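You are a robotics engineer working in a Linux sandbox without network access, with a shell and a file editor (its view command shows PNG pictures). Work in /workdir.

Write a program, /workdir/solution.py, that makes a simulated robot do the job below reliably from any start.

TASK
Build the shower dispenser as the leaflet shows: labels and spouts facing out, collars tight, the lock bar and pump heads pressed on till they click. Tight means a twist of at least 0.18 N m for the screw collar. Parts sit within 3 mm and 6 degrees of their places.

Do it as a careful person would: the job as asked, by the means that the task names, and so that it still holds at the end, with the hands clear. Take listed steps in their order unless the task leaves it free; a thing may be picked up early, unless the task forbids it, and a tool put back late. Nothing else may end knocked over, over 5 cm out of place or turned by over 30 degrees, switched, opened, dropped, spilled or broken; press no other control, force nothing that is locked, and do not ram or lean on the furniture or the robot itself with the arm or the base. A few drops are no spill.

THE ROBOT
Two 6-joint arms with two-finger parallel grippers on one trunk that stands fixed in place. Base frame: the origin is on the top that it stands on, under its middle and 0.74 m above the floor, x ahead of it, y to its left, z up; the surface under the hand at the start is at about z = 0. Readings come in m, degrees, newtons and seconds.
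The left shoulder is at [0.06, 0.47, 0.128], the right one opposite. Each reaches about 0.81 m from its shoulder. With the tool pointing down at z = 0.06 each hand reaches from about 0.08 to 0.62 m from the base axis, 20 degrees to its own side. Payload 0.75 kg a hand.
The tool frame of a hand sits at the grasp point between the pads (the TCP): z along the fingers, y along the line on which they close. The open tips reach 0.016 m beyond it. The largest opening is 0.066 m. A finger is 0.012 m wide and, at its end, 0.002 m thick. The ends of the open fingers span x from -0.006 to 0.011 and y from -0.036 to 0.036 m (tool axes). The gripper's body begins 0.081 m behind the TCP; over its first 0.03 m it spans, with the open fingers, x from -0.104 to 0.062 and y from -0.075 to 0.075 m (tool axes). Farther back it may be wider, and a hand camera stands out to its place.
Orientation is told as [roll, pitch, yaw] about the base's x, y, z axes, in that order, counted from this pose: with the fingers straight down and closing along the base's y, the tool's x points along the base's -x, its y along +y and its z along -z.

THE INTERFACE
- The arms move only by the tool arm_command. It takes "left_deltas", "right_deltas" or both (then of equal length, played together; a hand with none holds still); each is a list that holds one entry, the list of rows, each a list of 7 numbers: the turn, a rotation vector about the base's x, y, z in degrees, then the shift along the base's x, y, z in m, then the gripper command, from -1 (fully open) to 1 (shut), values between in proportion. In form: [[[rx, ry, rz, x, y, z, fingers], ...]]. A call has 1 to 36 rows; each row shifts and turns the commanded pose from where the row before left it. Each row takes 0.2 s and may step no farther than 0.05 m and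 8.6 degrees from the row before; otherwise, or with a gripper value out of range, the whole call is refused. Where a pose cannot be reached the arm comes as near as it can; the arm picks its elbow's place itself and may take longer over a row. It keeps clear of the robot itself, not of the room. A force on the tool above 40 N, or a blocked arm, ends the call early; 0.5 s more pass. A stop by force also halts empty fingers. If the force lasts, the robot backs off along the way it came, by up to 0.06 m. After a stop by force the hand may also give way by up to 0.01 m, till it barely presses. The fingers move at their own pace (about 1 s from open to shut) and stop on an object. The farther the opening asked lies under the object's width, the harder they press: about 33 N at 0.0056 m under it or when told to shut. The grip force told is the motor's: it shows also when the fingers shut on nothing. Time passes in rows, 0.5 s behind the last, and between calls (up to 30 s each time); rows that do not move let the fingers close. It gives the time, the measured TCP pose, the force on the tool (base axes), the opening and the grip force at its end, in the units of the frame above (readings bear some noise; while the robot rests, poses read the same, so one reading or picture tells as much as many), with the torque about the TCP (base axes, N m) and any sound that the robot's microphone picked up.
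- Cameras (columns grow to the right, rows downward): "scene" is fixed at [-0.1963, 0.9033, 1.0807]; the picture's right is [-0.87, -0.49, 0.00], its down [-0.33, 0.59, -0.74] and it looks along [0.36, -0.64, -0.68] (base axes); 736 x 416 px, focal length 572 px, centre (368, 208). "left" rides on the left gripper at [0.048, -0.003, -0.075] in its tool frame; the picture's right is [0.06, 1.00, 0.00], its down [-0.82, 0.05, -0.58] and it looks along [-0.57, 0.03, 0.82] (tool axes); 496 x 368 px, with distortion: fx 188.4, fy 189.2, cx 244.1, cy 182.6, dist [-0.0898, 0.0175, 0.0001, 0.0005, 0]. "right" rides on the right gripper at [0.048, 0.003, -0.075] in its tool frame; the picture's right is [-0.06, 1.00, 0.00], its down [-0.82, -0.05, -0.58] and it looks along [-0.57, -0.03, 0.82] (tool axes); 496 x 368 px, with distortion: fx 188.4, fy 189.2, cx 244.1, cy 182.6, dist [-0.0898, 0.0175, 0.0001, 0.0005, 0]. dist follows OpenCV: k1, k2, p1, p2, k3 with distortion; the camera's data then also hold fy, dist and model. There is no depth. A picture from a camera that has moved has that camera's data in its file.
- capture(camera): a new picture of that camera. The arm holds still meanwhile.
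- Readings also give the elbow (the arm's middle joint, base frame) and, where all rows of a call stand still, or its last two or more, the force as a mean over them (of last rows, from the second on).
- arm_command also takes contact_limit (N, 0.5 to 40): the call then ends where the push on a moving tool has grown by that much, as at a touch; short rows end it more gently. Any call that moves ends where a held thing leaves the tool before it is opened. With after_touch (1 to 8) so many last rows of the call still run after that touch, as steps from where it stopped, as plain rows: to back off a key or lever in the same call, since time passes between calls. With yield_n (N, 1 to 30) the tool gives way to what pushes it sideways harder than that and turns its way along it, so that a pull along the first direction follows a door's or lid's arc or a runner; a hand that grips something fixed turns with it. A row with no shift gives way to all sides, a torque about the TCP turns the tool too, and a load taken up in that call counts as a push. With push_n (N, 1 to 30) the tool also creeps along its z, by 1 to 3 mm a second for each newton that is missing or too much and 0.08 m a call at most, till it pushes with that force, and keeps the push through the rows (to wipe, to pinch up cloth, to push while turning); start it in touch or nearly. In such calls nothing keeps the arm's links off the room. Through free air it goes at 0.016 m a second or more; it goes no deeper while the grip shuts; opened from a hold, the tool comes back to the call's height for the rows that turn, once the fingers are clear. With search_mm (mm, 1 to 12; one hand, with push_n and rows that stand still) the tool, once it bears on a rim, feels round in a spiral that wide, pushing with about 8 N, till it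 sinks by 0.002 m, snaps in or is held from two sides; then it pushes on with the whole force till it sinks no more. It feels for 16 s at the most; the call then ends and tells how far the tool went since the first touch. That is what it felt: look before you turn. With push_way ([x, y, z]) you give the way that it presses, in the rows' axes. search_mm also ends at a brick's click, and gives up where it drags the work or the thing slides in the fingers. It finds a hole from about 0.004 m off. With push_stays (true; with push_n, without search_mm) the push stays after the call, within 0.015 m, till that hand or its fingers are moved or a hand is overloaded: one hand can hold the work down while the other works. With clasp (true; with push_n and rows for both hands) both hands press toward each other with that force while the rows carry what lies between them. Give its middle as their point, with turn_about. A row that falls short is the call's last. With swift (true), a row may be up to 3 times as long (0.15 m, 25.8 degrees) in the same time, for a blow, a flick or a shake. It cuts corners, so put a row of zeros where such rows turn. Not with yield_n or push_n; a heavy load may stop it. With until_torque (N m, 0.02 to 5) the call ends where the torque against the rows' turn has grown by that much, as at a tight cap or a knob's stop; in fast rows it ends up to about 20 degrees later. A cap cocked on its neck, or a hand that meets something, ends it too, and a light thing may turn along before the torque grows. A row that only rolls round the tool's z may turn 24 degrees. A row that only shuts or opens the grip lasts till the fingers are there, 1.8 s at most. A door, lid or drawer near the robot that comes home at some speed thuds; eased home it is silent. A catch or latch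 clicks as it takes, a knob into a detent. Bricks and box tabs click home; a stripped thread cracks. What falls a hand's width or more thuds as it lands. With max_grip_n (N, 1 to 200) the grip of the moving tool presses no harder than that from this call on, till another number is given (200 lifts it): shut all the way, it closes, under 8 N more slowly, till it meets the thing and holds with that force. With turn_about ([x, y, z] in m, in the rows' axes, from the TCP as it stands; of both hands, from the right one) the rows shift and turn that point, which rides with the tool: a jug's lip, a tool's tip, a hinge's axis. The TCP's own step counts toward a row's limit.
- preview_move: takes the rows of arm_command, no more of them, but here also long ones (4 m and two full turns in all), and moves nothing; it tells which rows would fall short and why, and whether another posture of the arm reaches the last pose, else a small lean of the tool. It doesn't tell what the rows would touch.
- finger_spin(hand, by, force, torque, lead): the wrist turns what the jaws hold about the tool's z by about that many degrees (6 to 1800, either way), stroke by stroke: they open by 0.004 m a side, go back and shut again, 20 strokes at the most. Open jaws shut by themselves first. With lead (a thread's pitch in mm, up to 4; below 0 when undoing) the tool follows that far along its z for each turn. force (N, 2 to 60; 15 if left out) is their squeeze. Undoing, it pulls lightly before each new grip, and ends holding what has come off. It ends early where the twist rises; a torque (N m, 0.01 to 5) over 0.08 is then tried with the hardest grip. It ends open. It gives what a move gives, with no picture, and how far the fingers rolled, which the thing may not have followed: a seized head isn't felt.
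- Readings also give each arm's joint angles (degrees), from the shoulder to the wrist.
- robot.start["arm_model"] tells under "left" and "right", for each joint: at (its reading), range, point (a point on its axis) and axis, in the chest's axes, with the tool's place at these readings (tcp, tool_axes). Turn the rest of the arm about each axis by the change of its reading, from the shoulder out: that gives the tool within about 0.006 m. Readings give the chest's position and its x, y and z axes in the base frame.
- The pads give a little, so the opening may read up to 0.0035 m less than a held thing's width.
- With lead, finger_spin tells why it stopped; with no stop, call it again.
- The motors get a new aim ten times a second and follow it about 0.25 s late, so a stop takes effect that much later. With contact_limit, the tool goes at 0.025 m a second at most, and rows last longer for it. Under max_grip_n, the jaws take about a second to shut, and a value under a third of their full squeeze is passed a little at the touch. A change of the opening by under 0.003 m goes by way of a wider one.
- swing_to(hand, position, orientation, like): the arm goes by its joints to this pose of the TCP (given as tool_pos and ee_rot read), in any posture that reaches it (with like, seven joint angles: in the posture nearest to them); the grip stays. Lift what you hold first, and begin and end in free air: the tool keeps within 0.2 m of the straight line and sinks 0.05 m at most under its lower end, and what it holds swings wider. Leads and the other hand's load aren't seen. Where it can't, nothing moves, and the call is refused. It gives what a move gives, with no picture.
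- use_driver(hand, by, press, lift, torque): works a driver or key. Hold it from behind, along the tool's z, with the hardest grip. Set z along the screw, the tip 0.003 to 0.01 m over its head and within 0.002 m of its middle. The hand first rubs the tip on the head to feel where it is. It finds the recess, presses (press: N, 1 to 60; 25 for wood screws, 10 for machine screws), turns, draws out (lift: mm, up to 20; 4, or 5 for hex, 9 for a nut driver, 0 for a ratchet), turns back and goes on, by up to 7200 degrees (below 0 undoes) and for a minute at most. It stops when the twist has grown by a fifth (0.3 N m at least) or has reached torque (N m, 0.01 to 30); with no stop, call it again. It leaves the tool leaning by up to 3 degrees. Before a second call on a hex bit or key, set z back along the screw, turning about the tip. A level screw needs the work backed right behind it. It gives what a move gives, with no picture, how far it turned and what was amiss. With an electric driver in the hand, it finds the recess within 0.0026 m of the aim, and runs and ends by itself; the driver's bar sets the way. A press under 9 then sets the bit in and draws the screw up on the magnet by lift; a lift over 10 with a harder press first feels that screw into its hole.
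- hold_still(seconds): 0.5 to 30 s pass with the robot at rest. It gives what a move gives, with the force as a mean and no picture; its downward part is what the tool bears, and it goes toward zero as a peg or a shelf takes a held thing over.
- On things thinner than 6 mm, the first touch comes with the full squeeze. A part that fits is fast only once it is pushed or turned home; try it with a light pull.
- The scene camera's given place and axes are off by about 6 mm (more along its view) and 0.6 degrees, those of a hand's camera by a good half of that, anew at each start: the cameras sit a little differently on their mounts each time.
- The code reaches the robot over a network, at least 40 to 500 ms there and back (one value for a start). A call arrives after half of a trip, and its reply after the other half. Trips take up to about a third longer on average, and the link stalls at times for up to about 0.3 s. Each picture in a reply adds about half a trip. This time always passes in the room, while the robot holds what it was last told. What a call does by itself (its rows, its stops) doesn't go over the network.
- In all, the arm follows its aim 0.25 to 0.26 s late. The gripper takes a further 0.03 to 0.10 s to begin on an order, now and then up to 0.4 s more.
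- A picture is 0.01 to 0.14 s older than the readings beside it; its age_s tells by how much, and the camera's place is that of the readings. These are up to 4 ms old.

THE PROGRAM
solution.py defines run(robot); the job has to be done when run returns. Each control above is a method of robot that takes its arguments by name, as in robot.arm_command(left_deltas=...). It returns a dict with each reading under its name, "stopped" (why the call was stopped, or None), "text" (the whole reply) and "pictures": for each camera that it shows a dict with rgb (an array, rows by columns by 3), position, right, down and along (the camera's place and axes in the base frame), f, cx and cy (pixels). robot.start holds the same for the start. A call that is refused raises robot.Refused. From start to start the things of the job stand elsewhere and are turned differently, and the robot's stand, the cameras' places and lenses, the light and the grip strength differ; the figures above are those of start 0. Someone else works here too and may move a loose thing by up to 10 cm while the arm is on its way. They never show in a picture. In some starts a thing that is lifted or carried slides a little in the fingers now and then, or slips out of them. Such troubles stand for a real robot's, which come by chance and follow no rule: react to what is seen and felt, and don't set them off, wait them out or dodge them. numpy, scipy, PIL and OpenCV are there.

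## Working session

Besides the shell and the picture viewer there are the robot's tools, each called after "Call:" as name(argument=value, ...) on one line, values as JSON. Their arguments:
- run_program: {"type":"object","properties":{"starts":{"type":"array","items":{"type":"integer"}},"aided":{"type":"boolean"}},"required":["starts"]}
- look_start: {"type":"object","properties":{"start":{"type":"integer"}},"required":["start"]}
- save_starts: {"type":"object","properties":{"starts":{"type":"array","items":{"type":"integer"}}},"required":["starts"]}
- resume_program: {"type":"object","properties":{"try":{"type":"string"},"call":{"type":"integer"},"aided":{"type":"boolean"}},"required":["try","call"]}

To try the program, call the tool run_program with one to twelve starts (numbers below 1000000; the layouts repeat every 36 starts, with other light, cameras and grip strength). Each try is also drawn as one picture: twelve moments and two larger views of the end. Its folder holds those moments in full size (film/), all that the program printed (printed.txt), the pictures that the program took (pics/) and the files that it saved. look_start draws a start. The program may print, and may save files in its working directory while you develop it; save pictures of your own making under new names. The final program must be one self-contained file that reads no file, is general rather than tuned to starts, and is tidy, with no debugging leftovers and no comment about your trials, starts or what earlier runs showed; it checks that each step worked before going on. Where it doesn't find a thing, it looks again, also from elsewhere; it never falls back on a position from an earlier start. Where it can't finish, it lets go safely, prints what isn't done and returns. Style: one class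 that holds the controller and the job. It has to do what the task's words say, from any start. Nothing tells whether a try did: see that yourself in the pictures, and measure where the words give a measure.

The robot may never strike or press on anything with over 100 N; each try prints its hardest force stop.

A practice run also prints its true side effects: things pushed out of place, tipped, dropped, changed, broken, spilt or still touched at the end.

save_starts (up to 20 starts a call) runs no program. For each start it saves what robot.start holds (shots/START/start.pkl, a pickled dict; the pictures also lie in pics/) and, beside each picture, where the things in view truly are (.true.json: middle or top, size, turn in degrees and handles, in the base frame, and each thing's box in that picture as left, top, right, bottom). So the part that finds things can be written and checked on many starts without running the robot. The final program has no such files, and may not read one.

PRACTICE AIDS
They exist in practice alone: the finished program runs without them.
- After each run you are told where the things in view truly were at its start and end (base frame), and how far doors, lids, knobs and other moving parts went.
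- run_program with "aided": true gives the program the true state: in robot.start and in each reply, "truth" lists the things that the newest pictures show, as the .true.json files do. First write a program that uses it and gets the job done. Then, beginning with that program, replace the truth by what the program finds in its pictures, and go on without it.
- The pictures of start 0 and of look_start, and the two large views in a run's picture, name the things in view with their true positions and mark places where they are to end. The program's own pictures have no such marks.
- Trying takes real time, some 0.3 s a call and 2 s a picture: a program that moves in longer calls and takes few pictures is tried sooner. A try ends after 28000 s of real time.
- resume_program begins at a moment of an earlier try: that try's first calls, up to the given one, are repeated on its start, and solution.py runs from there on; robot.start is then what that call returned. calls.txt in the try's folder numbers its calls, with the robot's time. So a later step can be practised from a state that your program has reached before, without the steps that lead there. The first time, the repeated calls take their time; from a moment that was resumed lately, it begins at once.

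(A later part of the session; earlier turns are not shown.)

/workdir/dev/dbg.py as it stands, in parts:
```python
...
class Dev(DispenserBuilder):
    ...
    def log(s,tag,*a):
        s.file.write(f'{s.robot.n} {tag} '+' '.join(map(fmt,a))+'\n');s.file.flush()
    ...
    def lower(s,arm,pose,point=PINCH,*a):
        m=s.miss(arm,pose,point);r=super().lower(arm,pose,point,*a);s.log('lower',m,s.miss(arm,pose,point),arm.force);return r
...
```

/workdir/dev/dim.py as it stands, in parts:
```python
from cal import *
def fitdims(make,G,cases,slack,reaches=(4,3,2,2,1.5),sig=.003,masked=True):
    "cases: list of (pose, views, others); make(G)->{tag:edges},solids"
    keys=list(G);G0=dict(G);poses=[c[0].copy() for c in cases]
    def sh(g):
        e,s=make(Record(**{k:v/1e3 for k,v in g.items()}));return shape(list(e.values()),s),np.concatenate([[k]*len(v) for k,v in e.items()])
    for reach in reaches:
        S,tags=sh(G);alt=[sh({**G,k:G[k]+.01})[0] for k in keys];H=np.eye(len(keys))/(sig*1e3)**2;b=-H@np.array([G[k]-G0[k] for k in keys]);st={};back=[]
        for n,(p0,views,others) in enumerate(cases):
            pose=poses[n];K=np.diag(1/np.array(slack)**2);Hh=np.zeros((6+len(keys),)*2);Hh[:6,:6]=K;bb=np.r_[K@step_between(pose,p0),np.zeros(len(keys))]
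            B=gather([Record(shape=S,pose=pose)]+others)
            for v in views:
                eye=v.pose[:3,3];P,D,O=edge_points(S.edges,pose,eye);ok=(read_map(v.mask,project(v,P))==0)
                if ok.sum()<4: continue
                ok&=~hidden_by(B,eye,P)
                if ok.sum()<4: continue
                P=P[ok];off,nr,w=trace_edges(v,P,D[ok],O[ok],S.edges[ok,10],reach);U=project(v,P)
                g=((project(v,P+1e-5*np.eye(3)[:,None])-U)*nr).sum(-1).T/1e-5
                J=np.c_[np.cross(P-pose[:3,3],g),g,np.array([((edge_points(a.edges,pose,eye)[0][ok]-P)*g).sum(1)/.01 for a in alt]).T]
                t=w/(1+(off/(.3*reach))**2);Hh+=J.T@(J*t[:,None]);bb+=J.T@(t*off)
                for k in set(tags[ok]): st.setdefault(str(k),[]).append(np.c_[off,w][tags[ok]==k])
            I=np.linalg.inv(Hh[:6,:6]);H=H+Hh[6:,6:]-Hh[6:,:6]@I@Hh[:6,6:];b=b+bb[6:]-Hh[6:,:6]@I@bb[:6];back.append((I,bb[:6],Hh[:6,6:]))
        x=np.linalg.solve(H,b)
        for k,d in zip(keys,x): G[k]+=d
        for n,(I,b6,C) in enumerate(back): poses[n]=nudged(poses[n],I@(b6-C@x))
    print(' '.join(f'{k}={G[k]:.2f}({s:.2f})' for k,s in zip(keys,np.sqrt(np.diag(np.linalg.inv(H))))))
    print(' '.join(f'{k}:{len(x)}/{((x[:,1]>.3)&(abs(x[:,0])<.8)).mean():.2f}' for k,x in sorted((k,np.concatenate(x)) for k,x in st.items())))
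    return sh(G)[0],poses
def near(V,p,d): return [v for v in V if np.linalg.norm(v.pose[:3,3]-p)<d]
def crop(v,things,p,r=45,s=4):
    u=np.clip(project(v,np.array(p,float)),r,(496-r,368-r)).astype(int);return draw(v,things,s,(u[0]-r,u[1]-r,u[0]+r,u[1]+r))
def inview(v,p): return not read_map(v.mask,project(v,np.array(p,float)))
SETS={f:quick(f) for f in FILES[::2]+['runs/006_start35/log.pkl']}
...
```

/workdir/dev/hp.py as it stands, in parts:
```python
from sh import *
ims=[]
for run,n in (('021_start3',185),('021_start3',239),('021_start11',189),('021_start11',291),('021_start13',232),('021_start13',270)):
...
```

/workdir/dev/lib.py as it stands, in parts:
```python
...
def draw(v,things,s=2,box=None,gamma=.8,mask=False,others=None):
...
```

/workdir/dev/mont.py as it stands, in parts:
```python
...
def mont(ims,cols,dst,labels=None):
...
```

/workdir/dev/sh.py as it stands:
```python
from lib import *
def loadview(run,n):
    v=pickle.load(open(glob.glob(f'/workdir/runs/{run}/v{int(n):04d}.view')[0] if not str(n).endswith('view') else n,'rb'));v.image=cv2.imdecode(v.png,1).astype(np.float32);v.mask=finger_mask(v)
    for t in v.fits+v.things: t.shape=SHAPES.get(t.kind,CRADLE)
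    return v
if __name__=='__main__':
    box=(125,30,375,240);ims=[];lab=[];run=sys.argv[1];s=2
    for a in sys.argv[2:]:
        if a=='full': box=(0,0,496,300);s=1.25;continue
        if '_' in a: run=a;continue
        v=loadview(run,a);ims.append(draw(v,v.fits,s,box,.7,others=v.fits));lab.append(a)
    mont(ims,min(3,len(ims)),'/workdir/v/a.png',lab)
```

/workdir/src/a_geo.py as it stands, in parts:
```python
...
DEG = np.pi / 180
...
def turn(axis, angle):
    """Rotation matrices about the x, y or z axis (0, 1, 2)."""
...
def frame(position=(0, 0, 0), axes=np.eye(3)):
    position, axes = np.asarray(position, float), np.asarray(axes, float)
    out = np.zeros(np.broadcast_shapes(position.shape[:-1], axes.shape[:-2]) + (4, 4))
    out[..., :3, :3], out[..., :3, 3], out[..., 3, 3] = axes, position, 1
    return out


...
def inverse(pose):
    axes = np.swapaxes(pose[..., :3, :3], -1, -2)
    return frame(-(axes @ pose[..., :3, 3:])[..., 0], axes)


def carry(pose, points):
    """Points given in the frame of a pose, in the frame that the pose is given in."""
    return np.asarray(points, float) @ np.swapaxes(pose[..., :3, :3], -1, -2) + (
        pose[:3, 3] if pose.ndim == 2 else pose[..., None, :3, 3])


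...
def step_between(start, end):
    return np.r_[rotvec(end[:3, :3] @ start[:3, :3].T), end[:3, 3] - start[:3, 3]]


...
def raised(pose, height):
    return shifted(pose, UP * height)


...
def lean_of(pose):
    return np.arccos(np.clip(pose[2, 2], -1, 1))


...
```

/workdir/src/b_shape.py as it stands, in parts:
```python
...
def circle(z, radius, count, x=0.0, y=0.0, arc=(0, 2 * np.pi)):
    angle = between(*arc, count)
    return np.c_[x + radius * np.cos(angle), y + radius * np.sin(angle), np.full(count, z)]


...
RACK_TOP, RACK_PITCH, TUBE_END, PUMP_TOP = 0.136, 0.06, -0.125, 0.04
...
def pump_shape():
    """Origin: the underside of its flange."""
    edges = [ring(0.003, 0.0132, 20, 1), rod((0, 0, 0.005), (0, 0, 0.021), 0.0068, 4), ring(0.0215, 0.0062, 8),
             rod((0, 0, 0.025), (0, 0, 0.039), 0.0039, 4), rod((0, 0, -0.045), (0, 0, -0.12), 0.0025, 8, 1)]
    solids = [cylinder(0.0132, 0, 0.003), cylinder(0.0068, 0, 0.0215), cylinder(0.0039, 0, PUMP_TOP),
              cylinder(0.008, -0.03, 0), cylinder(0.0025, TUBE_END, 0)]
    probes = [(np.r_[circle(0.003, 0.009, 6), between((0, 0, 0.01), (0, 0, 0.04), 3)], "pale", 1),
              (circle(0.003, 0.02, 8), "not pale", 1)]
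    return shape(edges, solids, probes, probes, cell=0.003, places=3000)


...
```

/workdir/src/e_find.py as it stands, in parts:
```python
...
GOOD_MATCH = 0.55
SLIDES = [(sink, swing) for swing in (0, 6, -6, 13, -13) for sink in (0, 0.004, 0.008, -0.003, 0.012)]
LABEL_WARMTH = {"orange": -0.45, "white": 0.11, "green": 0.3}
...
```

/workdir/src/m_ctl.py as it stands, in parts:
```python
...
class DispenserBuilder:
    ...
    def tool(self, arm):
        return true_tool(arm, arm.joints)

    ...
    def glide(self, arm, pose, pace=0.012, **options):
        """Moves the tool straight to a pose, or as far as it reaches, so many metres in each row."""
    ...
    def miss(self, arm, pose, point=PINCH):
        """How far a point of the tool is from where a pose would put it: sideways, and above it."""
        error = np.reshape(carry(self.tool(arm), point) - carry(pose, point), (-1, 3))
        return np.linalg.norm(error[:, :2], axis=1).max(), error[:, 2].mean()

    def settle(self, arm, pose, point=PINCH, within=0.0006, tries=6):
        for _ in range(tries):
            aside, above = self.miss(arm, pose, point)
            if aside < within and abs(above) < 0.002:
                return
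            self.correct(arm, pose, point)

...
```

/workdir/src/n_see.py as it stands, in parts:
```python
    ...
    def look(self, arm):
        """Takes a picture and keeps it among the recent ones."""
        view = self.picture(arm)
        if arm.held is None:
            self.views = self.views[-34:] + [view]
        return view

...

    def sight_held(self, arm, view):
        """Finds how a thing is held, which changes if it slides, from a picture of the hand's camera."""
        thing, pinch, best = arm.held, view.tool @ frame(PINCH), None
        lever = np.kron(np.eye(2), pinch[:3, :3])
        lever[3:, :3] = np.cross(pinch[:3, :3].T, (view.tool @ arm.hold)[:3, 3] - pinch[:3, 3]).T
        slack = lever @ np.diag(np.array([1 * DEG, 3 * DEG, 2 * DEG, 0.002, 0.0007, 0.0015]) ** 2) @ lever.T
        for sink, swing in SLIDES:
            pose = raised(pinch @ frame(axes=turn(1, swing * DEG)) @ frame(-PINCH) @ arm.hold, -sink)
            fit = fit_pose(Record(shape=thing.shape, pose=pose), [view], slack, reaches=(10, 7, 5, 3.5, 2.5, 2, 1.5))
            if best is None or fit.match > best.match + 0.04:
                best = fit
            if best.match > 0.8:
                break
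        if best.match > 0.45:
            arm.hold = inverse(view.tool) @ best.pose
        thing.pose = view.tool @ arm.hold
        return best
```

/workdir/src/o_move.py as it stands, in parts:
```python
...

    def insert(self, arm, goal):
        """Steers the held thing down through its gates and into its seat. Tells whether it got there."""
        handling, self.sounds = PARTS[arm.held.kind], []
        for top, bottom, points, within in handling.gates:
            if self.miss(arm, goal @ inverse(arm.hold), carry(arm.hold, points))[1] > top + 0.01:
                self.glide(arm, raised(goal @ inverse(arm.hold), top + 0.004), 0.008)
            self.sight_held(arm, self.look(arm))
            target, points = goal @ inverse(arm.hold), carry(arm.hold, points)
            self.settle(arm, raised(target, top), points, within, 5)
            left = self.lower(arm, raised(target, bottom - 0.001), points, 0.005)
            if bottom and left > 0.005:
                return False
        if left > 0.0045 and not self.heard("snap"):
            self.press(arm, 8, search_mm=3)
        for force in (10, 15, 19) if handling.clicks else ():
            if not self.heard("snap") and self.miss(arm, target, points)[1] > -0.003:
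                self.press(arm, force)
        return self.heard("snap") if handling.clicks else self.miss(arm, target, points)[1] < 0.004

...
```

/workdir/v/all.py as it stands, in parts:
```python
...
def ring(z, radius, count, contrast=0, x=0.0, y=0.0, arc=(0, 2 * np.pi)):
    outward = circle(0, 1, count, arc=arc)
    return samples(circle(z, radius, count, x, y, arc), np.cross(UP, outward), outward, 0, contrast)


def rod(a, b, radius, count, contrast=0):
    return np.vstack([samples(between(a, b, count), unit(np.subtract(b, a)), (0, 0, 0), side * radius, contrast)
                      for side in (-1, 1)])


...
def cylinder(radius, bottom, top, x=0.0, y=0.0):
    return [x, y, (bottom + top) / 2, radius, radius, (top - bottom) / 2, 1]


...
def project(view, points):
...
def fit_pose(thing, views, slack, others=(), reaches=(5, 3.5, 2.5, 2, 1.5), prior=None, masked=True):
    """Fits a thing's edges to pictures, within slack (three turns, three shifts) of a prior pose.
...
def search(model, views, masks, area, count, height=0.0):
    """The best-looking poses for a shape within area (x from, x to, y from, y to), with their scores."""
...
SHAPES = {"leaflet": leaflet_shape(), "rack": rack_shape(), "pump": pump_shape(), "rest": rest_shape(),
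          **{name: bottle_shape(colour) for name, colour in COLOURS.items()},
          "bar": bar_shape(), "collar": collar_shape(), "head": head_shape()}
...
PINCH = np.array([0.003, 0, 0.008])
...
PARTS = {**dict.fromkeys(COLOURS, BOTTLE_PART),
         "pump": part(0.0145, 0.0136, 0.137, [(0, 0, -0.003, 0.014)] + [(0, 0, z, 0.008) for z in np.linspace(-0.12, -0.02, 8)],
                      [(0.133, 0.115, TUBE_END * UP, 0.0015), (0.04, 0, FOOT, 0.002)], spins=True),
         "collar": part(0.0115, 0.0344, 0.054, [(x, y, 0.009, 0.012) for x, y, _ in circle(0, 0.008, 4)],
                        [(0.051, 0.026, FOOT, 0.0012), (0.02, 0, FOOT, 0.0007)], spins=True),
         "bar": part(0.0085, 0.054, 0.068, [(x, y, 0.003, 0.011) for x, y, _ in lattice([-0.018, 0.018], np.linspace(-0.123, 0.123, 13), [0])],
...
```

View /workdir/v/a.png

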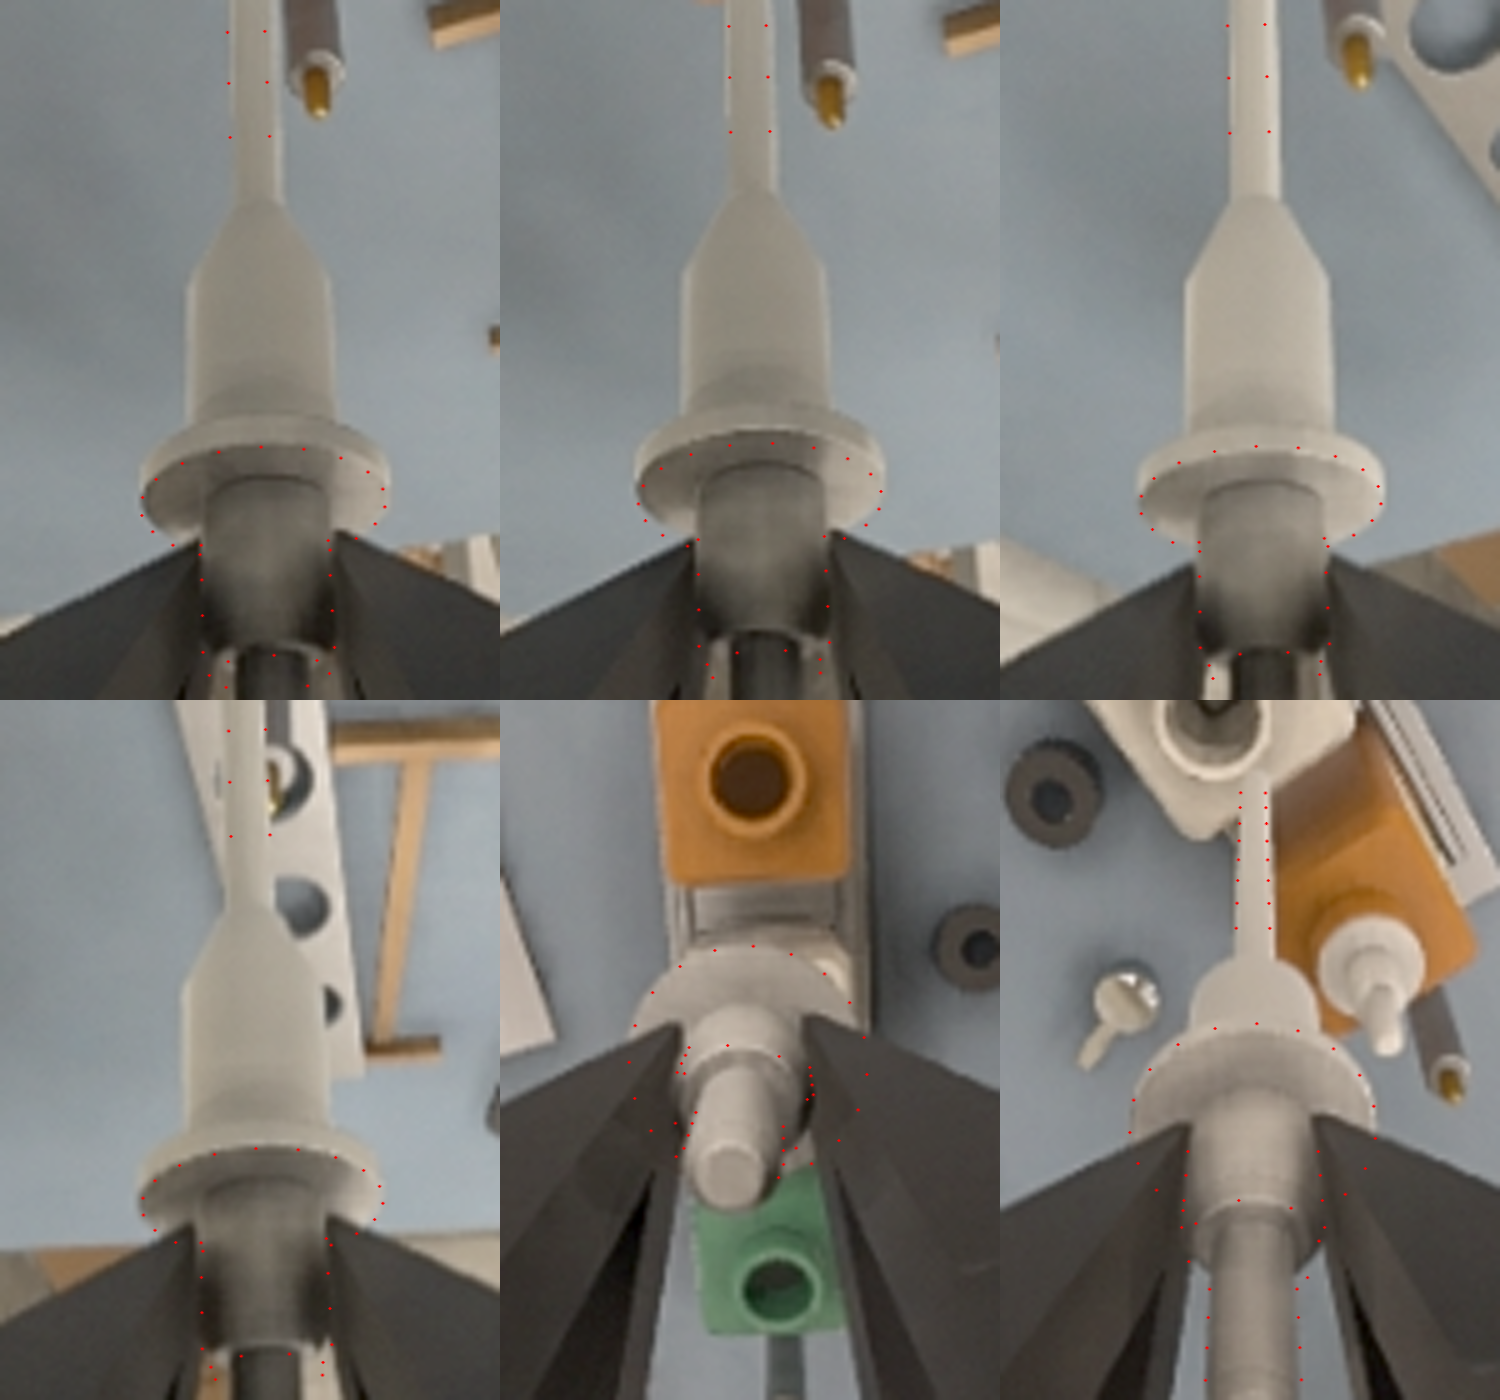

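```bash
cd /workdir; python3 - <<'E'
s=open('dev/dim.py').read()
i=s.index('def fitdims');j=s.index('def near')
open('dev/dims.py','w').write('from sh import *\n'+s[i:j]+'''def crop(v,things,p,r=45,s=4):
    u=np.clip(project(v,np.array(p,float)),r,(496-r,368-r)).astype(int);return draw(v,things,s,(u[0]-r,u[1]-r,u[0]+r,u[1]+r))
''')
E
cat > dev/hp2.py <<'E'
from dims import *
import re
C=[]
for run,ns in (('021_start3',(185,239,288)),('021_start11',(189,291,376)),('021_start13',(232,270))):
    for n in ns:
        v=loadview(run,n);C.append((v.tool@v.hold,[v],[]))
def make(g):
    e=dict(ft=ring(g.ft,g.fr,20,0),fb=ring(0,g.fr,20,1),boss=rod((0,0,.005),(0,0,.02),g.br,4),bt=ring(g.bt,g.br2,8),bb=ring(g.ft+.0003,g.br+.0002,8),
      stem=rod((0,0,.025),(0,0,.038),g.sr,4),tube=rod((0,0,-.036),(0,0,-.12),g.tr,8,1),plug=rod((0,0,-.004),(0,0,g.pb+.001),g.pr,3,1),
      cone=np.vstack([rod((0,0,g.pb+(g.cb-g.pb)*k-1e-4),(0,0,g.pb+(g.cb-g.pb)*k+1e-4),g.pr+(g.tr-g.pr)*k,1,1) for k in (.25,.5,.75)]),
      end=ring(g.te,g.tr,8,1),top=ring(g.st,g.sr2,8))
    s=[cylinder(g.fr,0,g.ft),cylinder(g.br,0,g.bt),cylinder(g.sr,0,g.st-.0005),cylinder(g.pr,g.pb,0),cylinder(g.tr,g.te,0)]
    return e,s
G=dict(ft=3,fr=13.2,br=6.8,bt=21.5,br2=6.2,sr=3.9,tr=3,pr=8,pb=-20,cb=-31,te=-125,st=40,sr2=3.2)
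S,poses=fitdims(make,G,C,[.7*DEG]*3+[.0008]*3,reaches=(3,2.5,2,2,1.5,1.5),sig=.002)
for c,p in zip(C,poses): d=step_between(c[0],p);print(d[:3]/DEG,d[3:]*1e3)
ims=[]
for k in (0,3,4,6,7):
    v=C[k][1][0];t=Record(shape=S,pose=poses[k]);u=project(v,carry(t.pose,np.array([0,0,-.02]))).astype(int)
    ims.append(draw(v,[t],3,(u[0]-45,max(u[1]-130,0),u[0]+45,max(u[1]-130,0)+230),.7))
mont(ims,5,'/workdir/v/a.png',['']*6)
E
python3 dev/hp2.py
```

```text
ft=2.95(0.15) fr=13.42(0.09) br=6.61(0.21) bt=21.12(0.25) br2=6.26(0.27) sr=3.76(0.07) tr=3.17(0.08) pr=8.52(0.11) pb=-20.00(2.00) cb=-31.00(2.00) te=-124.48(1.74) st=40.18(0.19) sr2=2.62(0.13)
bb:29/0.72 boss:1/1.00 bt:23/0.70 cone:36/0.00 end:9/1.00 fb:83/0.88 ft:95/0.88 plug:36/0.97 stem:60/0.93 top:62/0.89 tube:108/0.93
[ 0.05  0.52 -0.  ] [-0.4  -0.19 -0.23]
[ 0.05 -0.03  0.  ] [-0.36 -0.83 -0.61]
[ 0.03  0.23 -0.  ] [-0.36 -0.26 -0.21]
[0.   0.78 0.01] [0.11 0.3  0.24]
[ 0.23 -0.21  0.  ] [ 0.29  0.13 -0.12]
[-0.08 -0.17 -0.  ] [ 0.29  0.1  -0.08]
[-0.41  0.04 -0.  ] [-0.16  0.   -0.01]
[ 0.42  0.03 -0.  ] [0.47 0.72 0.04]
```

View /workdir/v/a.png

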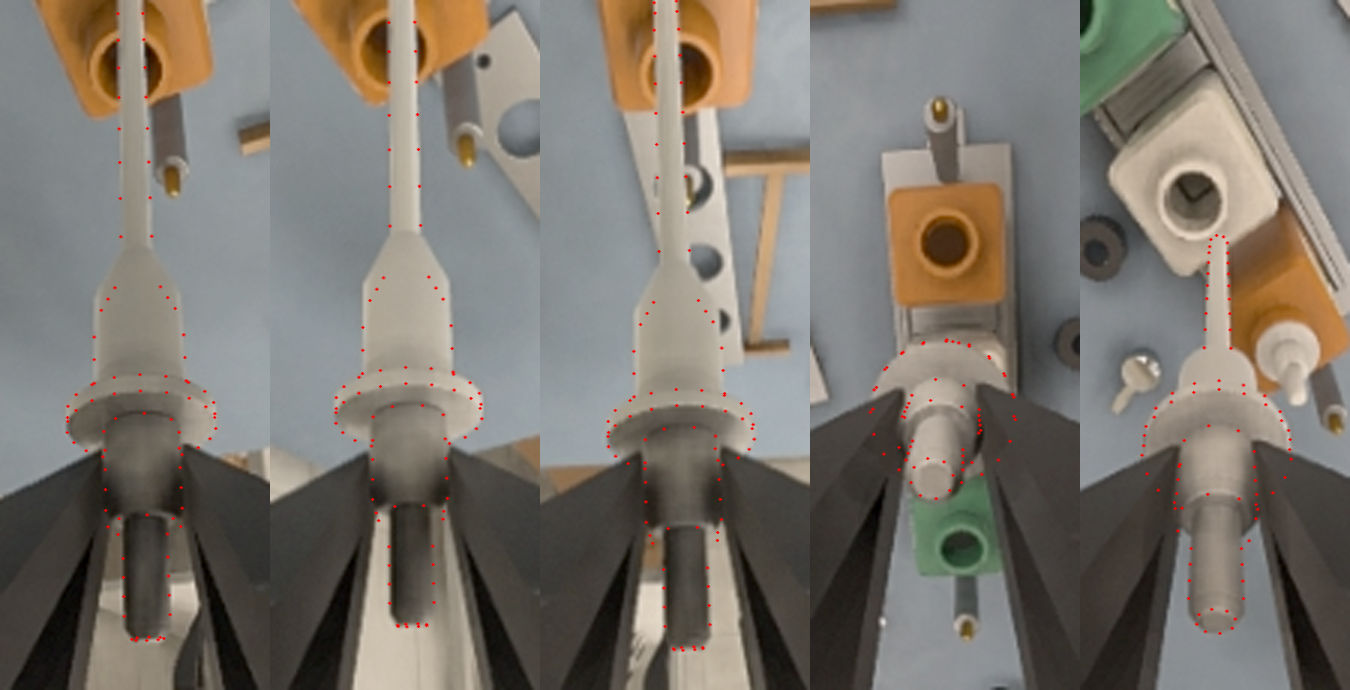

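```bash
cd /workdir; sed -i 's/pb=-20,cb=-31/pb=-28,cb=-42/; s/tube=rod((0,0,-.036)/tube=rod((0,0,-.046)/' dev/hp2.py; python3 dev/hp2.py
```

```text
ft=2.95(0.15) fr=13.43(0.09) br=6.61(0.21) bt=21.10(0.25) br2=6.23(0.31) sr=3.76(0.07) tr=3.19(0.08) pr=8.47(0.11) pb=-28.00(2.00) cb=-42.00(2.00) te=-124.51(1.74) st=40.18(0.19) sr2=2.62(0.13)
bb:29/0.72 boss:1/1.00 bt:23/0.70 cone:36/0.00 end:9/1.00 fb:83/0.88 ft:95/0.87 plug:38/1.00 stem:60/0.93 top:62/0.90 tube:108/0.91
[ 0.02  0.53 -0.  ] [-0.4  -0.22 -0.22]
[ 0.07 -0.01 -0.  ] [-0.37 -0.82 -0.61]
[ 0.03  0.23 -0.  ] [-0.35 -0.25 -0.21]
[-0.02  0.77  0.01] [0.1  0.29 0.24]
[ 0.22 -0.21  0.  ] [ 0.3   0.15 -0.13]
[-0.09 -0.19 -0.  ] [ 0.29  0.08 -0.06]
[-0.42  0.04 -0.  ] [-0.16  0.   -0.02]
[ 0.43  0.01 -0.  ] [0.47 0.73 0.04]
```

View /workdir/v/a.png

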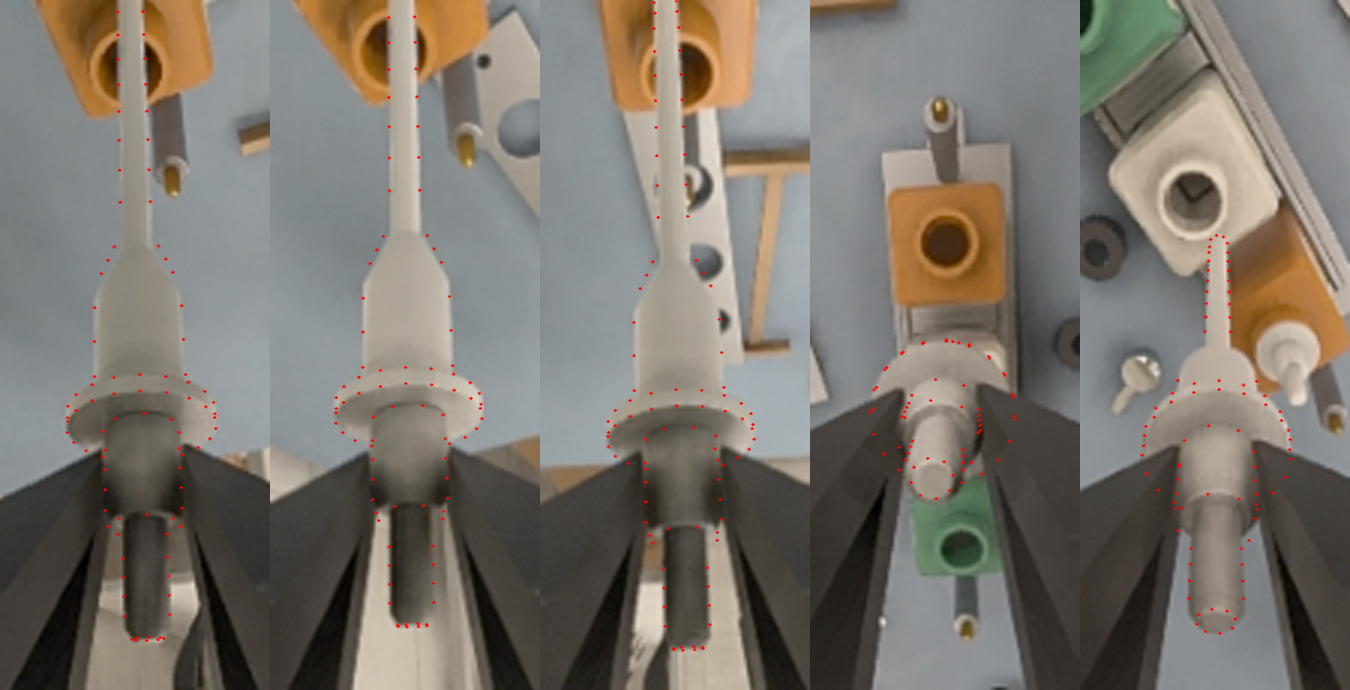

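```bash
cd /workdir; python3 - <<'E'
import re
p='src/b_shape.py';s=open(p).read()
a=s.index('    edges = [ring(0.003, 0.0132, 20, 1)');b=s.index('    probes = [(np.r_[circle(0.003, 0.009, 6)')
s=s[:a]+'''    edges = [ring(0.003, 0.0133, 20), ring(0, 0.0133, 16, 1), rod((0, 0, 0.005), (0, 0, 0.02), 0.0067, 3),
             ring(0.0212, 0.0062, 8), rod((0, 0, 0.025), (0, 0, 0.038), 0.0038, 3), ring(PUMP_TOP, 0.0027, 8),
             rod((0, 0, -0.004), (0, 0, -0.024), 0.0084, 3, 1), rod((0, 0, -0.04), (0, 0, -0.12), 0.0031, 8, 1),
             ring(TUBE_END, 0.0031, 8, 1)]
    solids = [cylinder(0.0133, 0, 0.003), cylinder(0.0067, 0, 0.0212), cylinder(0.0038, 0, PUMP_TOP - 0.0005),
              cylinder(0.0084, -0.026, 0), cylinder(0.0031, TUBE_END, 0)]
'''+s[b:]
open(p,'w').write(s)
E
cat > dev/hp3.py <<'E'
from sh import *
import re
def slackof(view,hold,sig):
    pinch=view.tool@frame(PINCH);lever=np.kron(np.eye(2),pinch[:3,:3]);lever[3:,:3]=np.cross(pinch[:3,:3].T,(view.tool@hold)[:3,3]-pinch[:3,3]).T
    return lever@np.diag(np.array(sig)**2)@lever.T
for run in ('021_start3','021_start11','021_start13'):
    for l in open(f'/workdir/runs/{run}/log.txt'):
        if ' held pump' in l:
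            n=int(l.split()[0]);v=loadview(run,n);T=float(re.search(r' t(\d+)',l)[1]);out=''
            for sig in ([.7*DEG,.7*DEG,2*DEG,.0007,.0005,.0007],[1*DEG,3*DEG,2*DEG,.002,.0007,.0015]):
                f=fit_pose(Record(shape=SHAPES['pump'],pose=v.tool@v.hold),[v],slackof(v,v.hold,sig),reaches=(6,4,3,2,1.5,1.5))
                y=v.tool[:3,1];out+=' | m%.2f/%d lean %.1f sd %.1f'%(f.match,f.seen,lean_of(f.pose)/DEG,np.sqrt(y@f.spread[:3,:3]@y)/DEG)
            print(run,n,'toollean %.0f'%(180-lean_of(v.tool)/DEG),'truth',T,'prior %.1f'%(lean_of(v.tool@v.hold)/DEG),out)
E
python3 dev/hp3.py
```

```text
021_start3 185 toollean 39 truth 1.0 prior 0.6  | m0.86/60 lean 1.1 sd 0.6 | m0.91/60 lean 2.0 sd 1.4
021_start3 187 toollean 46 truth 6.0 prior 0.8  | m0.84/57 lean 0.9 sd 0.6 | m0.86/56 lean 2.7 sd 1.5
021_start3 194 toollean 54 truth 13.0 prior 6.5  | m0.59/60 lean 6.8 sd 0.7 | m0.67/60 lean 9.6 sd 1.3
021_start3 239 toollean 39 truth 1.0 prior 0.9  | m0.92/58 lean 1.1 sd 0.7 | m0.91/58 lean 2.2 sd 1.6
021_start3 241 toollean 53 truth 12.0 prior 0.8  | m0.60/52 lean 0.8 sd 0.7 | m0.64/52 lean 1.4 sd 1.6
021_start3 252 toollean 53 truth 14.0 prior 0.7  | m0.41/56 lean 0.7 sd 0.7 | m0.53/56 lean 3.5 sd 1.5
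021_start3 288 toollean 39 truth 1.0 prior 0.2  | m0.87/60 lean 0.5 sd 0.7 | m0.92/60 lean 1.5 sd 1.5
021_start3 290 toollean 45 truth 5.0 prior 0.5  | m0.60/60 lean 0.2 sd 0.7 | m0.65/60 lean 2.3 sd 1.4
021_start3 304 toollean 45 truth 5.0 prior 0.4  | m0.59/60 lean 0.2 sd 0.7 | m0.62/60 lean 2.3 sd 1.5
021_start3 306 toollean 45 truth 5.0 prior 0.5  | m0.57/60 lean 0.3 sd 0.7 | m0.66/60 lean 2.3 sd 1.5
021_start3 315 toollean 46 truth 6.0 prior 0.1  | m0.58/60 lean 0.3 sd 0.7 | m0.69/60 lean 2.7 sd 1.5
021_start3 317 toollean 45 truth 5.0 prior 0.2  | m0.67/60 lean 0.1 sd 0.7 | m0.65/60 lean 2.6 sd 1.4
021_start3 326 toollean 57 truth 13.0 prior 6.7  | m0.52/58 lean 6.8 sd 0.7 | m0.50/58 lean 8.5 sd 2.1
021_start11 189 toollean 41 truth 3.0 prior 1.0  | m0.93/59 lean 1.7 sd 0.6 | m0.98/59 lean 2.9 sd 1.2
021_start11 191 toollean 48 truth 5.0 prior 1.1  | m0.73/59 lean 1.1 sd 0.7 | m0.78/59 lean 2.9 sd 1.4
021_start11 203 toollean 56 truth 6.0 prior 8.1  | m0.20/59 lean 8.3 sd 0.7 | m0.23/59 lean 8.9 sd 1.9
021_start11 217 toollean 55 truth 4.0 prior 0.2  | m0.58/55 lean 0.6 sd 0.6 | m0.60/55 lean 0.6 sd 1.5
021_start11 219 toollean 58 truth 7.0 prior 0.2  | m0.71/51 lean 0.1 sd 0.6 | m0.75/53 lean 4.2 sd 1.3
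021_start11 228 toollean 67 truth 10.0 prior 8.4  | m0.60/36 lean 8.4 sd 0.7 | m0.58/36 lean 8.5 sd 2.2
021_start11 249 toollean 73 truth 88.0 prior 0.4  | m0.20/36 lean 1.5 sd 0.7 | m0.22/36 lean 1.4 sd 1.8
021_start11 251 toollean 72 truth 88.0 prior 0.2  | m0.29/36 lean 1.5 sd 0.7 | m0.29/36 lean 1.7 sd 1.6
021_start11 261 toollean 72 truth 87.0 prior 12.8  | m0.30/34 lean 12.7 sd 0.7 | m0.30/34 lean 12.4 sd 1.7
021_start11 291 toollean 39 truth 0.0 prior 0.1  | m0.80/58 lean 0.4 sd 0.6 | m0.82/58 lean 0.7 sd 0.9
021_start11 293 toollean 42 truth 2.0 prior 0.2  | m0.89/57 lean 0.3 sd 0.7 | m0.89/57 lean 1.3 sd 1.5
021_start11 305 toollean 42 truth 2.0 prior 0.4  | m0.78/58 lean 0.2 sd 0.7 | m0.93/58 lean 1.0 sd 1.5
021_start11 307 toollean 47 truth 8.0 prior 1.0  | m0.49/56 lean 1.0 sd 0.6 | m0.58/56 lean 1.5 sd 1.8
021_start11 312 toollean 55 truth 9.0 prior 7.2  | m0.57/53 lean 7.2 sd 0.7 | m0.82/53 lean 7.7 sd 1.5
021_start11 331 toollean 47 truth 42.0 prior 0.2  | m0.33/57 lean 0.4 sd 0.7 | m0.40/57 lean 0.2 sd 2.1
021_start11 333 toollean 65 truth 60.0 prior 0.3  | m0.41/49 lean 0.4 sd 0.7 | m0.39/50 lean 0.1 sd 1.4
021_start11 343 toollean 78 truth 73.0 prior 0.4  | m0.32/45 lean 0.5 sd 0.7 | m0.36/45 lean 1.1 sd 1.7
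021_start11 376 toollean 40 truth 0.0 prior 0.2  | m0.81/61 lean 0.4 sd 0.7 | m0.84/61 lean 1.0 sd 1.6
021_start11 378 toollean 47 truth 8.0 prior 0.2  | m0.63/58 lean 0.1 sd 0.7 | m0.82/58 lean 3.3 sd 1.7
021_start11 388 toollean 55 truth 11.0 prior 7.3  | m0.57/59 lean 7.3 sd 0.7 | m0.56/59 lean 5.9 sd 1.5
021_start13 232 toollean 15 truth 0.0 prior 0.4  | m0.85/26 lean 0.5 sd 0.3 | m0.85/26 lean 0.7 sd 0.4
021_start13 234 toollean 13 truth 2.0 prior 0.3  | m0.73/33 lean 0.7 sd 0.4 | m0.80/30 lean 1.4 sd 0.5
021_start13 242 toollean 15 truth 0.0 prior 0.3  | m0.89/28 lean 0.3 sd 0.3 | m0.89/28 lean 0.3 sd 0.4
021_start13 270 toollean 10 truth 0.0 prior 0.1  | m0.95/57 lean 0.5 sd 0.3 | m0.95/57 lean 0.6 sd 0.4
021_start13 272 toollean 13 truth 3.0 prior 0.2  | m0.76/59 lean 0.8 sd 0.3 | m0.74/59 lean 0.8 sd 0.4
021_start13 283 toollean 14 truth 4.0 prior 0.3  | m0.69/59 lean 0.5 sd 0.4 | m0.69/59 lean 0.5 sd 0.5
021_start13 285 toollean 14 truth 4.0 prior 0.2  | m0.68/59 lean 0.8 sd 0.4 | m0.61/59 lean 1.0 sd 0.4
021_start13 293 toollean 21 truth 7.0 prior 6.7  | m0.70/59 lean 6.9 sd 0.4 | m0.73/59 lean 7.3 sd 0.5
021_start13 305 toollean 15 truth 3.0 prior 0.3  | m0.66/60 lean 0.5 sd 0.6 | m0.72/60 lean 0.9 sd 0.7
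021_start13 307 toollean 17 truth 4.0 prior 0.1  | m0.65/59 lean 0.6 sd 0.5 | m0.66/59 lean 1.7 sd 0.9
021_start13 317 toollean 17 truth 4.0 prior 0.0  | m0.59/59 lean 0.2 sd 0.4 | m0.58/59 lean 0.1 sd 0.4
021_start13 319 toollean 18 truth 5.0 prior 0.2  | m0.58/59 lean 0.5 sd 0.6 | m0.67/59 lean 1.0 sd 0.5
021_start13 327 toollean 25 truth 10.0 prior 6.8  | m0.64/60 lean 6.7 sd 0.6 | m0.67/60 lean 6.0 sd 0.8
021_start13 339 toollean 19 truth 4.0 prior 0.1  | m0.64/60 lean 0.3 sd 0.4 | m0.68/60 lean 0.2 sd 0.5
021_start13 341 toollean 16 truth 1.0 prior 0.2  | m0.92/59 lean 0.7 sd 0.3 | m0.92/59 lean 0.8 sd 0.3
021_start13 351 toollean 18 truth 3.0 prior 0.4  | m0.60/59 lean 0.5 sd 0.3 | m0.61/59 lean 0.8 sd 0.4
021_start13 353 toollean 16 truth 0.0 prior 0.1  | m0.73/59 lean 0.6 sd 0.3 | m0.80/59 lean 0.7 sd 0.4
021_start13 360 toollean 18 truth 3.0 prior 0.1  | m0.44/59 lean 0.2 sd 0.7 | m0.46/59 lean 1.0 sd 1.7
021_start13 392 toollean 11 truth 3.0 prior 0.5  | m0.90/58 lean 1.1 sd 0.5 | m0.91/58 lean 1.6 sd 0.6
021_start13 395 toollean 16 truth 1.0 prior 1.3  | m0.83/60 lean 1.0 sd 0.4 | m0.81/60 lean 0.2 sd 0.5
021_start13 406 toollean 19 truth 5.0 prior 0.1  | m0.75/60 lean 0.4 sd 0.6 | m0.78/60 lean 1.1 sd 0.9
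021_start13 408 toollean 20 truth 3.0 prior 0.2  | m0.77/60 lean 0.2 sd 0.6 | m0.78/60 lean 0.6 sd 0.9
021_start13 419 toollean 24 truth 3.0 prior 0.3  | m0.70/61 lean 0.4 sd 0.5 | m0.63/61 lean 0.7 sd 0.7
021_start13 421 toollean 31 truth 5.0 prior 0.2  | m0.55/63 lean 0.2 sd 0.5 | m0.60/63 lean 0.2 sd 0.8
021_start13 427 toollean 39 truth 4.0 prior 6.9  | m0.67/62 lean 6.7 sd 0.4 | m0.67/62 lean 6.6 sd 0.5
021_start13 441 toollean 45 truth 8.0 prior 0.3  | m0.62/52 lean 0.7 sd 0.7 | m0.74/52 lean 1.8 sd 1.6
021_start13 443 toollean 46 truth 7.0 prior 0.3  | m0.61/52 lean 0.8 sd 0.7 | m0.75/52 lean 1.1 sd 1.6
021_start13 452 toollean 52 truth 1.0 prior 0.1  | m0.71/52 lean 0.2 sd 0.6 | m0.63/52 lean 2.3 sd 1.5
021_start13 454 toollean 52 truth 1.0 prior 0.2  | m0.71/52 lean 0.2 sd 0.6 | m0.75/52 lean 2.2 sd 1.4
021_start13 465 toollean 59 truth 6.0 prior 0.0  | m0.41/50 lean 0.6 sd 0.6 | m0.55/50 lean 2.2 sd 1.4
021_start13 477 toollean 53 truth 10.0 prior 0.2  | m0.45/52 lean 0.3 sd 0.7 | m0.52/52 lean 1.1 sd 1.6
021_start13 479 toollean 48 truth 5.0 prior 0.3  | m0.47/52 lean 0.3 sd 0.7 | m0.91/52 lean 1.8 sd 1.6
021_start13 490 toollean 44 truth 1.0 prior 0.2  | m0.63/53 lean 0.2 sd 0.7 | m0.66/53 lean 1.0 sd 1.8
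021_start13 492 toollean 39 truth 6.0 prior 0.4  | m0.67/56 lean 0.8 sd 0.7 | m0.72/56 lean 1.6 sd 1.6
021_start13 501 toollean 54 truth 4.0 prior 7.7  | m0.66/54 lean 7.7 sd 0.7 | m0.64/54 lean 7.8 sd 1.7
021_start13 513 toollean 59 truth 2.0 prior 0.2  | m0.65/50 lean 0.4 sd 0.6 | m0.71/50 lean 0.9 sd 1.2
021_start13 515 toollean 73 truth 0.0 prior 0.3  | m0.57/41 lean 0.5 sd 0.6 | m0.52/47 lean 3.3 sd 1.1
021_start13 522 toollean 74 truth 0.0 prior 0.2  | m0.48/41 lean 1.4 sd 0.6 | m0.56/42 lean 1.6 sd 1.3
021_start13 532 toollean 74 truth 10.0 prior 0.1  | m0.57/42 lean 0.3 sd 0.6 | m0.52/42 lean 0.7 sd 1.4
021_start13 534 toollean 78 truth 0.0 prior 0.5  | m0.50/40 lean 0.8 sd 0.6 | m0.59/40 lean 1.5 sd 1.3
021_start13 541 toollean 77 truth 0.0 prior 0.4  | m0.49/40 lean 0.3 sd 0.6 | m0.51/40 lean 1.1 sd 1.6
021_start13 554 toollean 76 truth 10.0 prior 0.4  | m0.51/40 lean 0.9 sd 0.6 | m0.50/40 lean 0.8 sd 1.5
021_start13 556 toollean 77 truth 0.0 prior 0.6  | m0.44/40 lean 0.7 sd 0.7 | m0.57/40 lean 1.6 sd 1.5
021_start13 563 toollean 77 truth 5.0 prior 0.3  | m0.39/40 lean 0.5 sd 0.7 | m0.50/40 lean 2.1 sd 1.4
021_start13 574 toollean 76 truth 19.0 prior 0.3  | m0.37/41 lean 0.2 sd 0.7 | m0.46/42 lean 4.0 sd 1.5
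021_start13 576 toollean 76 truth 0.0 prior 0.3  | m0.43/42 lean 0.2 sd 0.7 | m0.47/42 lean 0.9 sd 1.7
021_start13 583 toollean 74 truth 5.0 prior 0.5  | m0.53/44 lean 0.5 sd 0.6 | m0.49/45 lean 1.1 sd 1.4
021_start13 591 toollean 80 truth 0.0 prior 0.2  | m0.32/40 lean 0.3 sd 0.7 | m0.47/40 lean 2.0 sd 1.9
021_start13 593 toollean 79 truth 0.0 prior 0.4  | m0.35/40 lean 0.6 sd 0.7 | m0.36/40 lean 1.2 sd 2.0
021_start13 600 toollean 76 truth 2.0 prior 0.4  | m0.49/40 lean 0.4 sd 0.7 | m0.55/40 lean 1.7 sd 1.4
021_start13 609 toollean 75 truth 23.0 prior 0.5  | m0.46/44 lean 0.4 sd 0.7 | m0.42/45 lean 1.4 sd 1.8
021_start13 611 toollean 73 truth 0.0 prior 0.5  | m0.45/44 lean 0.5 sd 0.7 | m0.40/45 lean 0.9 sd 1.9
021_start13 619 toollean 67 truth 5.0 prior 0.5  | m0.42/51 lean 0.5 sd 0.6 | m0.44/49 lean 0.3 sd 1.2
021_start13 627 toollean 72 truth 23.0 prior 0.4  | m0.38/45 lean 0.6 sd 0.7 | m0.42/50 lean 2.9 sd 1.3
021_start13 629 toollean 66 truth 0.0 prior 0.2  | m0.53/49 lean 0.6 sd 0.6 | m0.54/47 lean 2.4 sd 1.2
021_start13 637 toollean 66 truth 5.0 prior 0.4  | m0.50/48 lean 0.5 sd 0.6 | m0.56/47 lean 0.9 sd 1.4
021_start13 646 toollean 71 truth 23.0 prior 0.4  | m0.47/46 lean 0.5 sd 0.7 | m0.40/53 lean 1.8 sd 1.4
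021_start13 648 toollean 71 truth 0.0 prior 0.4  | m0.49/46 lean 0.2 sd 0.7 | m0.40/53 lean 1.8 sd 1.2
021_start13 655 toollean 71 truth 5.0 prior 0.6  | m0.42/47 lean 0.5 sd 0.7 | m0.42/55 lean 2.3 sd 1.3
021_start13 664 toollean 74 truth 0.0 prior 0.6  | m0.44/44 lean 1.2 sd 0.7 | m0.36/44 lean 0.2 sd 1.9
021_start13 666 toollean 73 truth 0.0 prior 0.3  | m0.37/44 lean 0.5 sd 0.7 | m0.41/45 lean 1.3 sd 1.5
021_start13 673 toollean 72 truth 1.0 prior 0.3  | m0.53/45 lean 1.0 sd 0.6 | m0.50/45 lean 1.2 sd 1.4
021_start13 682 toollean 71 truth 0.0 prior 0.4  | m0.47/46 lean 0.7 sd 0.6 | m0.48/48 lean 0.3 sd 1.4
021_start13 684 toollean 70 truth 0.0 prior 0.2  | m0.41/47 lean 0.4 sd 0.6 | m0.43/53 lean 2.1 sd 1.0
021_start13 692 toollean 74 truth 0.0 prior 0.8  | m0.49/42 lean 1.4 sd 0.7 | m0.49/42 lean 1.3 sd 1.6
021_start13 700 toollean 75 truth 0.0 prior 0.5  | m0.30/42 lean 0.4 sd 0.7 | m0.32/42 lean 1.4 sd 2.0
021_start13 702 toollean 62 truth 0.0 prior 0.3  | m0.41/36 lean 0.3 sd 0.7 | m0.35/38 lean 3.0 sd 1.8
021_start13 711 toollean 47 truth 5.0 prior 0.2  | m0.37/54 lean 0.2 sd 0.7 | m0.46/54 lean 1.6 sd 2.0
021_start13 721 toollean 61 truth 29.0 prior 0.1  | m0.48/49 lean 0.3 sd 0.6 | m0.46/48 lean 1.1 sd 1.3
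021_start13 723 toollean 61 truth 0.0 prior 0.3  | m0.50/48 lean 0.3 sd 0.6 | m0.47/48 lean 1.2 sd 1.3
021_start13 731 toollean 62 truth 0.0 prior 0.4  | m0.53/48 lean 0.4 sd 0.6 | m0.56/48 lean 1.1 sd 1.3
```

```bash
cd /workdir; python3 - <<'E'
p='src/n_see.py';s=open(p).read()
a=s.index('    def sight_held')
s=s[:a]+'''    def sight_held(self, arm, view):
        """Finds how a thing is held from the hand's camera: as before, unless a slide fits clearly better."""
        thing, pinch = arm.held, view.tool @ frame(PINCH)
        lever = np.kron(np.eye(2), pinch[:3, :3])
        lever[3:, :3] = np.cross(pinch[:3, :3].T, (view.tool @ arm.hold)[:3, 3] - pinch[:3, 3]).T

        def fit_from(sink, swing, slack):
            pose = raised(pinch @ frame(axes=turn(1, swing * DEG)) @ frame(-PINCH) @ arm.hold, -sink)
            return fit_pose(Record(shape=thing.shape, pose=pose), [view], lever * np.square(slack) @ lever.T,
                            reaches=(7, 5, 3.5, 2.5, 2, 1.5, 1.5))

        best = fit_from(0, 0, FIRM_HOLD)
        if best.match < 0.8:
            slid = [(fit_from(sink, swing, LOOSE_HOLD), 0.08 + 0.003 * abs(swing)) for sink, swing in SLIDES]
            best = max([(best, 0)] + slid, key=lambda pair: pair[0].match - pair[1])[0]
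        if best.match > 0.45:
            arm.hold = inverse(view.tool) @ best.pose
        thing.pose = view.tool @ arm.hold
        return best
'''
open(p,'w').write(s)
p='src/e_find.py';s=open(p).read()
s=s.replace('''SLIDES = [(sink, swing) for swing in (0, 6, -6, 13, -13) for sink in (0, 0.004, 0.008, -0.003, 0.012)]''',
'''FIRM_HOLD = [0.7 * DEG, 1 * DEG, 1.5 * DEG, 0.001, 0.0006, 0.001]
LOOSE_HOLD = [1 * DEG, 4 * DEG, 2 * DEG, 0.003, 0.0007, 0.003]
SLIDES = [(sink, swing) for swing in (0, 5, -5, 10, -10, 17, -17) for sink in (0, 0.004, 0.008, -0.004)]''')
open(p,'w').write(s)
p='src/o_move.py';s=open(p).read()
a=s.index('    def insert');b=s.index('        if left > 0.0045 and not')
s=s[:a]+'''    def insert(self, arm, goal):
        """Steers the held thing down through its gates and into its seat. Tells whether it got there."""
        handling, self.sounds, passed = PARTS[arm.held.kind], [], None
        for top, bottom, corners, within in handling.gates:
            self.sight_held(arm, self.look(arm))
            target, points = goal @ inverse(arm.hold), carry(arm.hold, corners)
            if passed is not None and self.miss(arm, target, carry(arm.hold, passed))[0] > 0.009:
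                return False
            if self.miss(arm, target, points)[1] > top + 0.01 and self.glide(arm, raised(target, top + 0.004), 0.008):
                return False
            self.settle(arm, raised(target, top), points, within, 5)
            left, passed = self.lower(arm, raised(target, bottom - 0.001), points, 0.005), corners
            if bottom and left > 0.005:
                return False
'''+s[b:]
open(p,'w').write(s)
E
python3 dev/mk.py dev/dbg.py
```

```text
1739 lines
```

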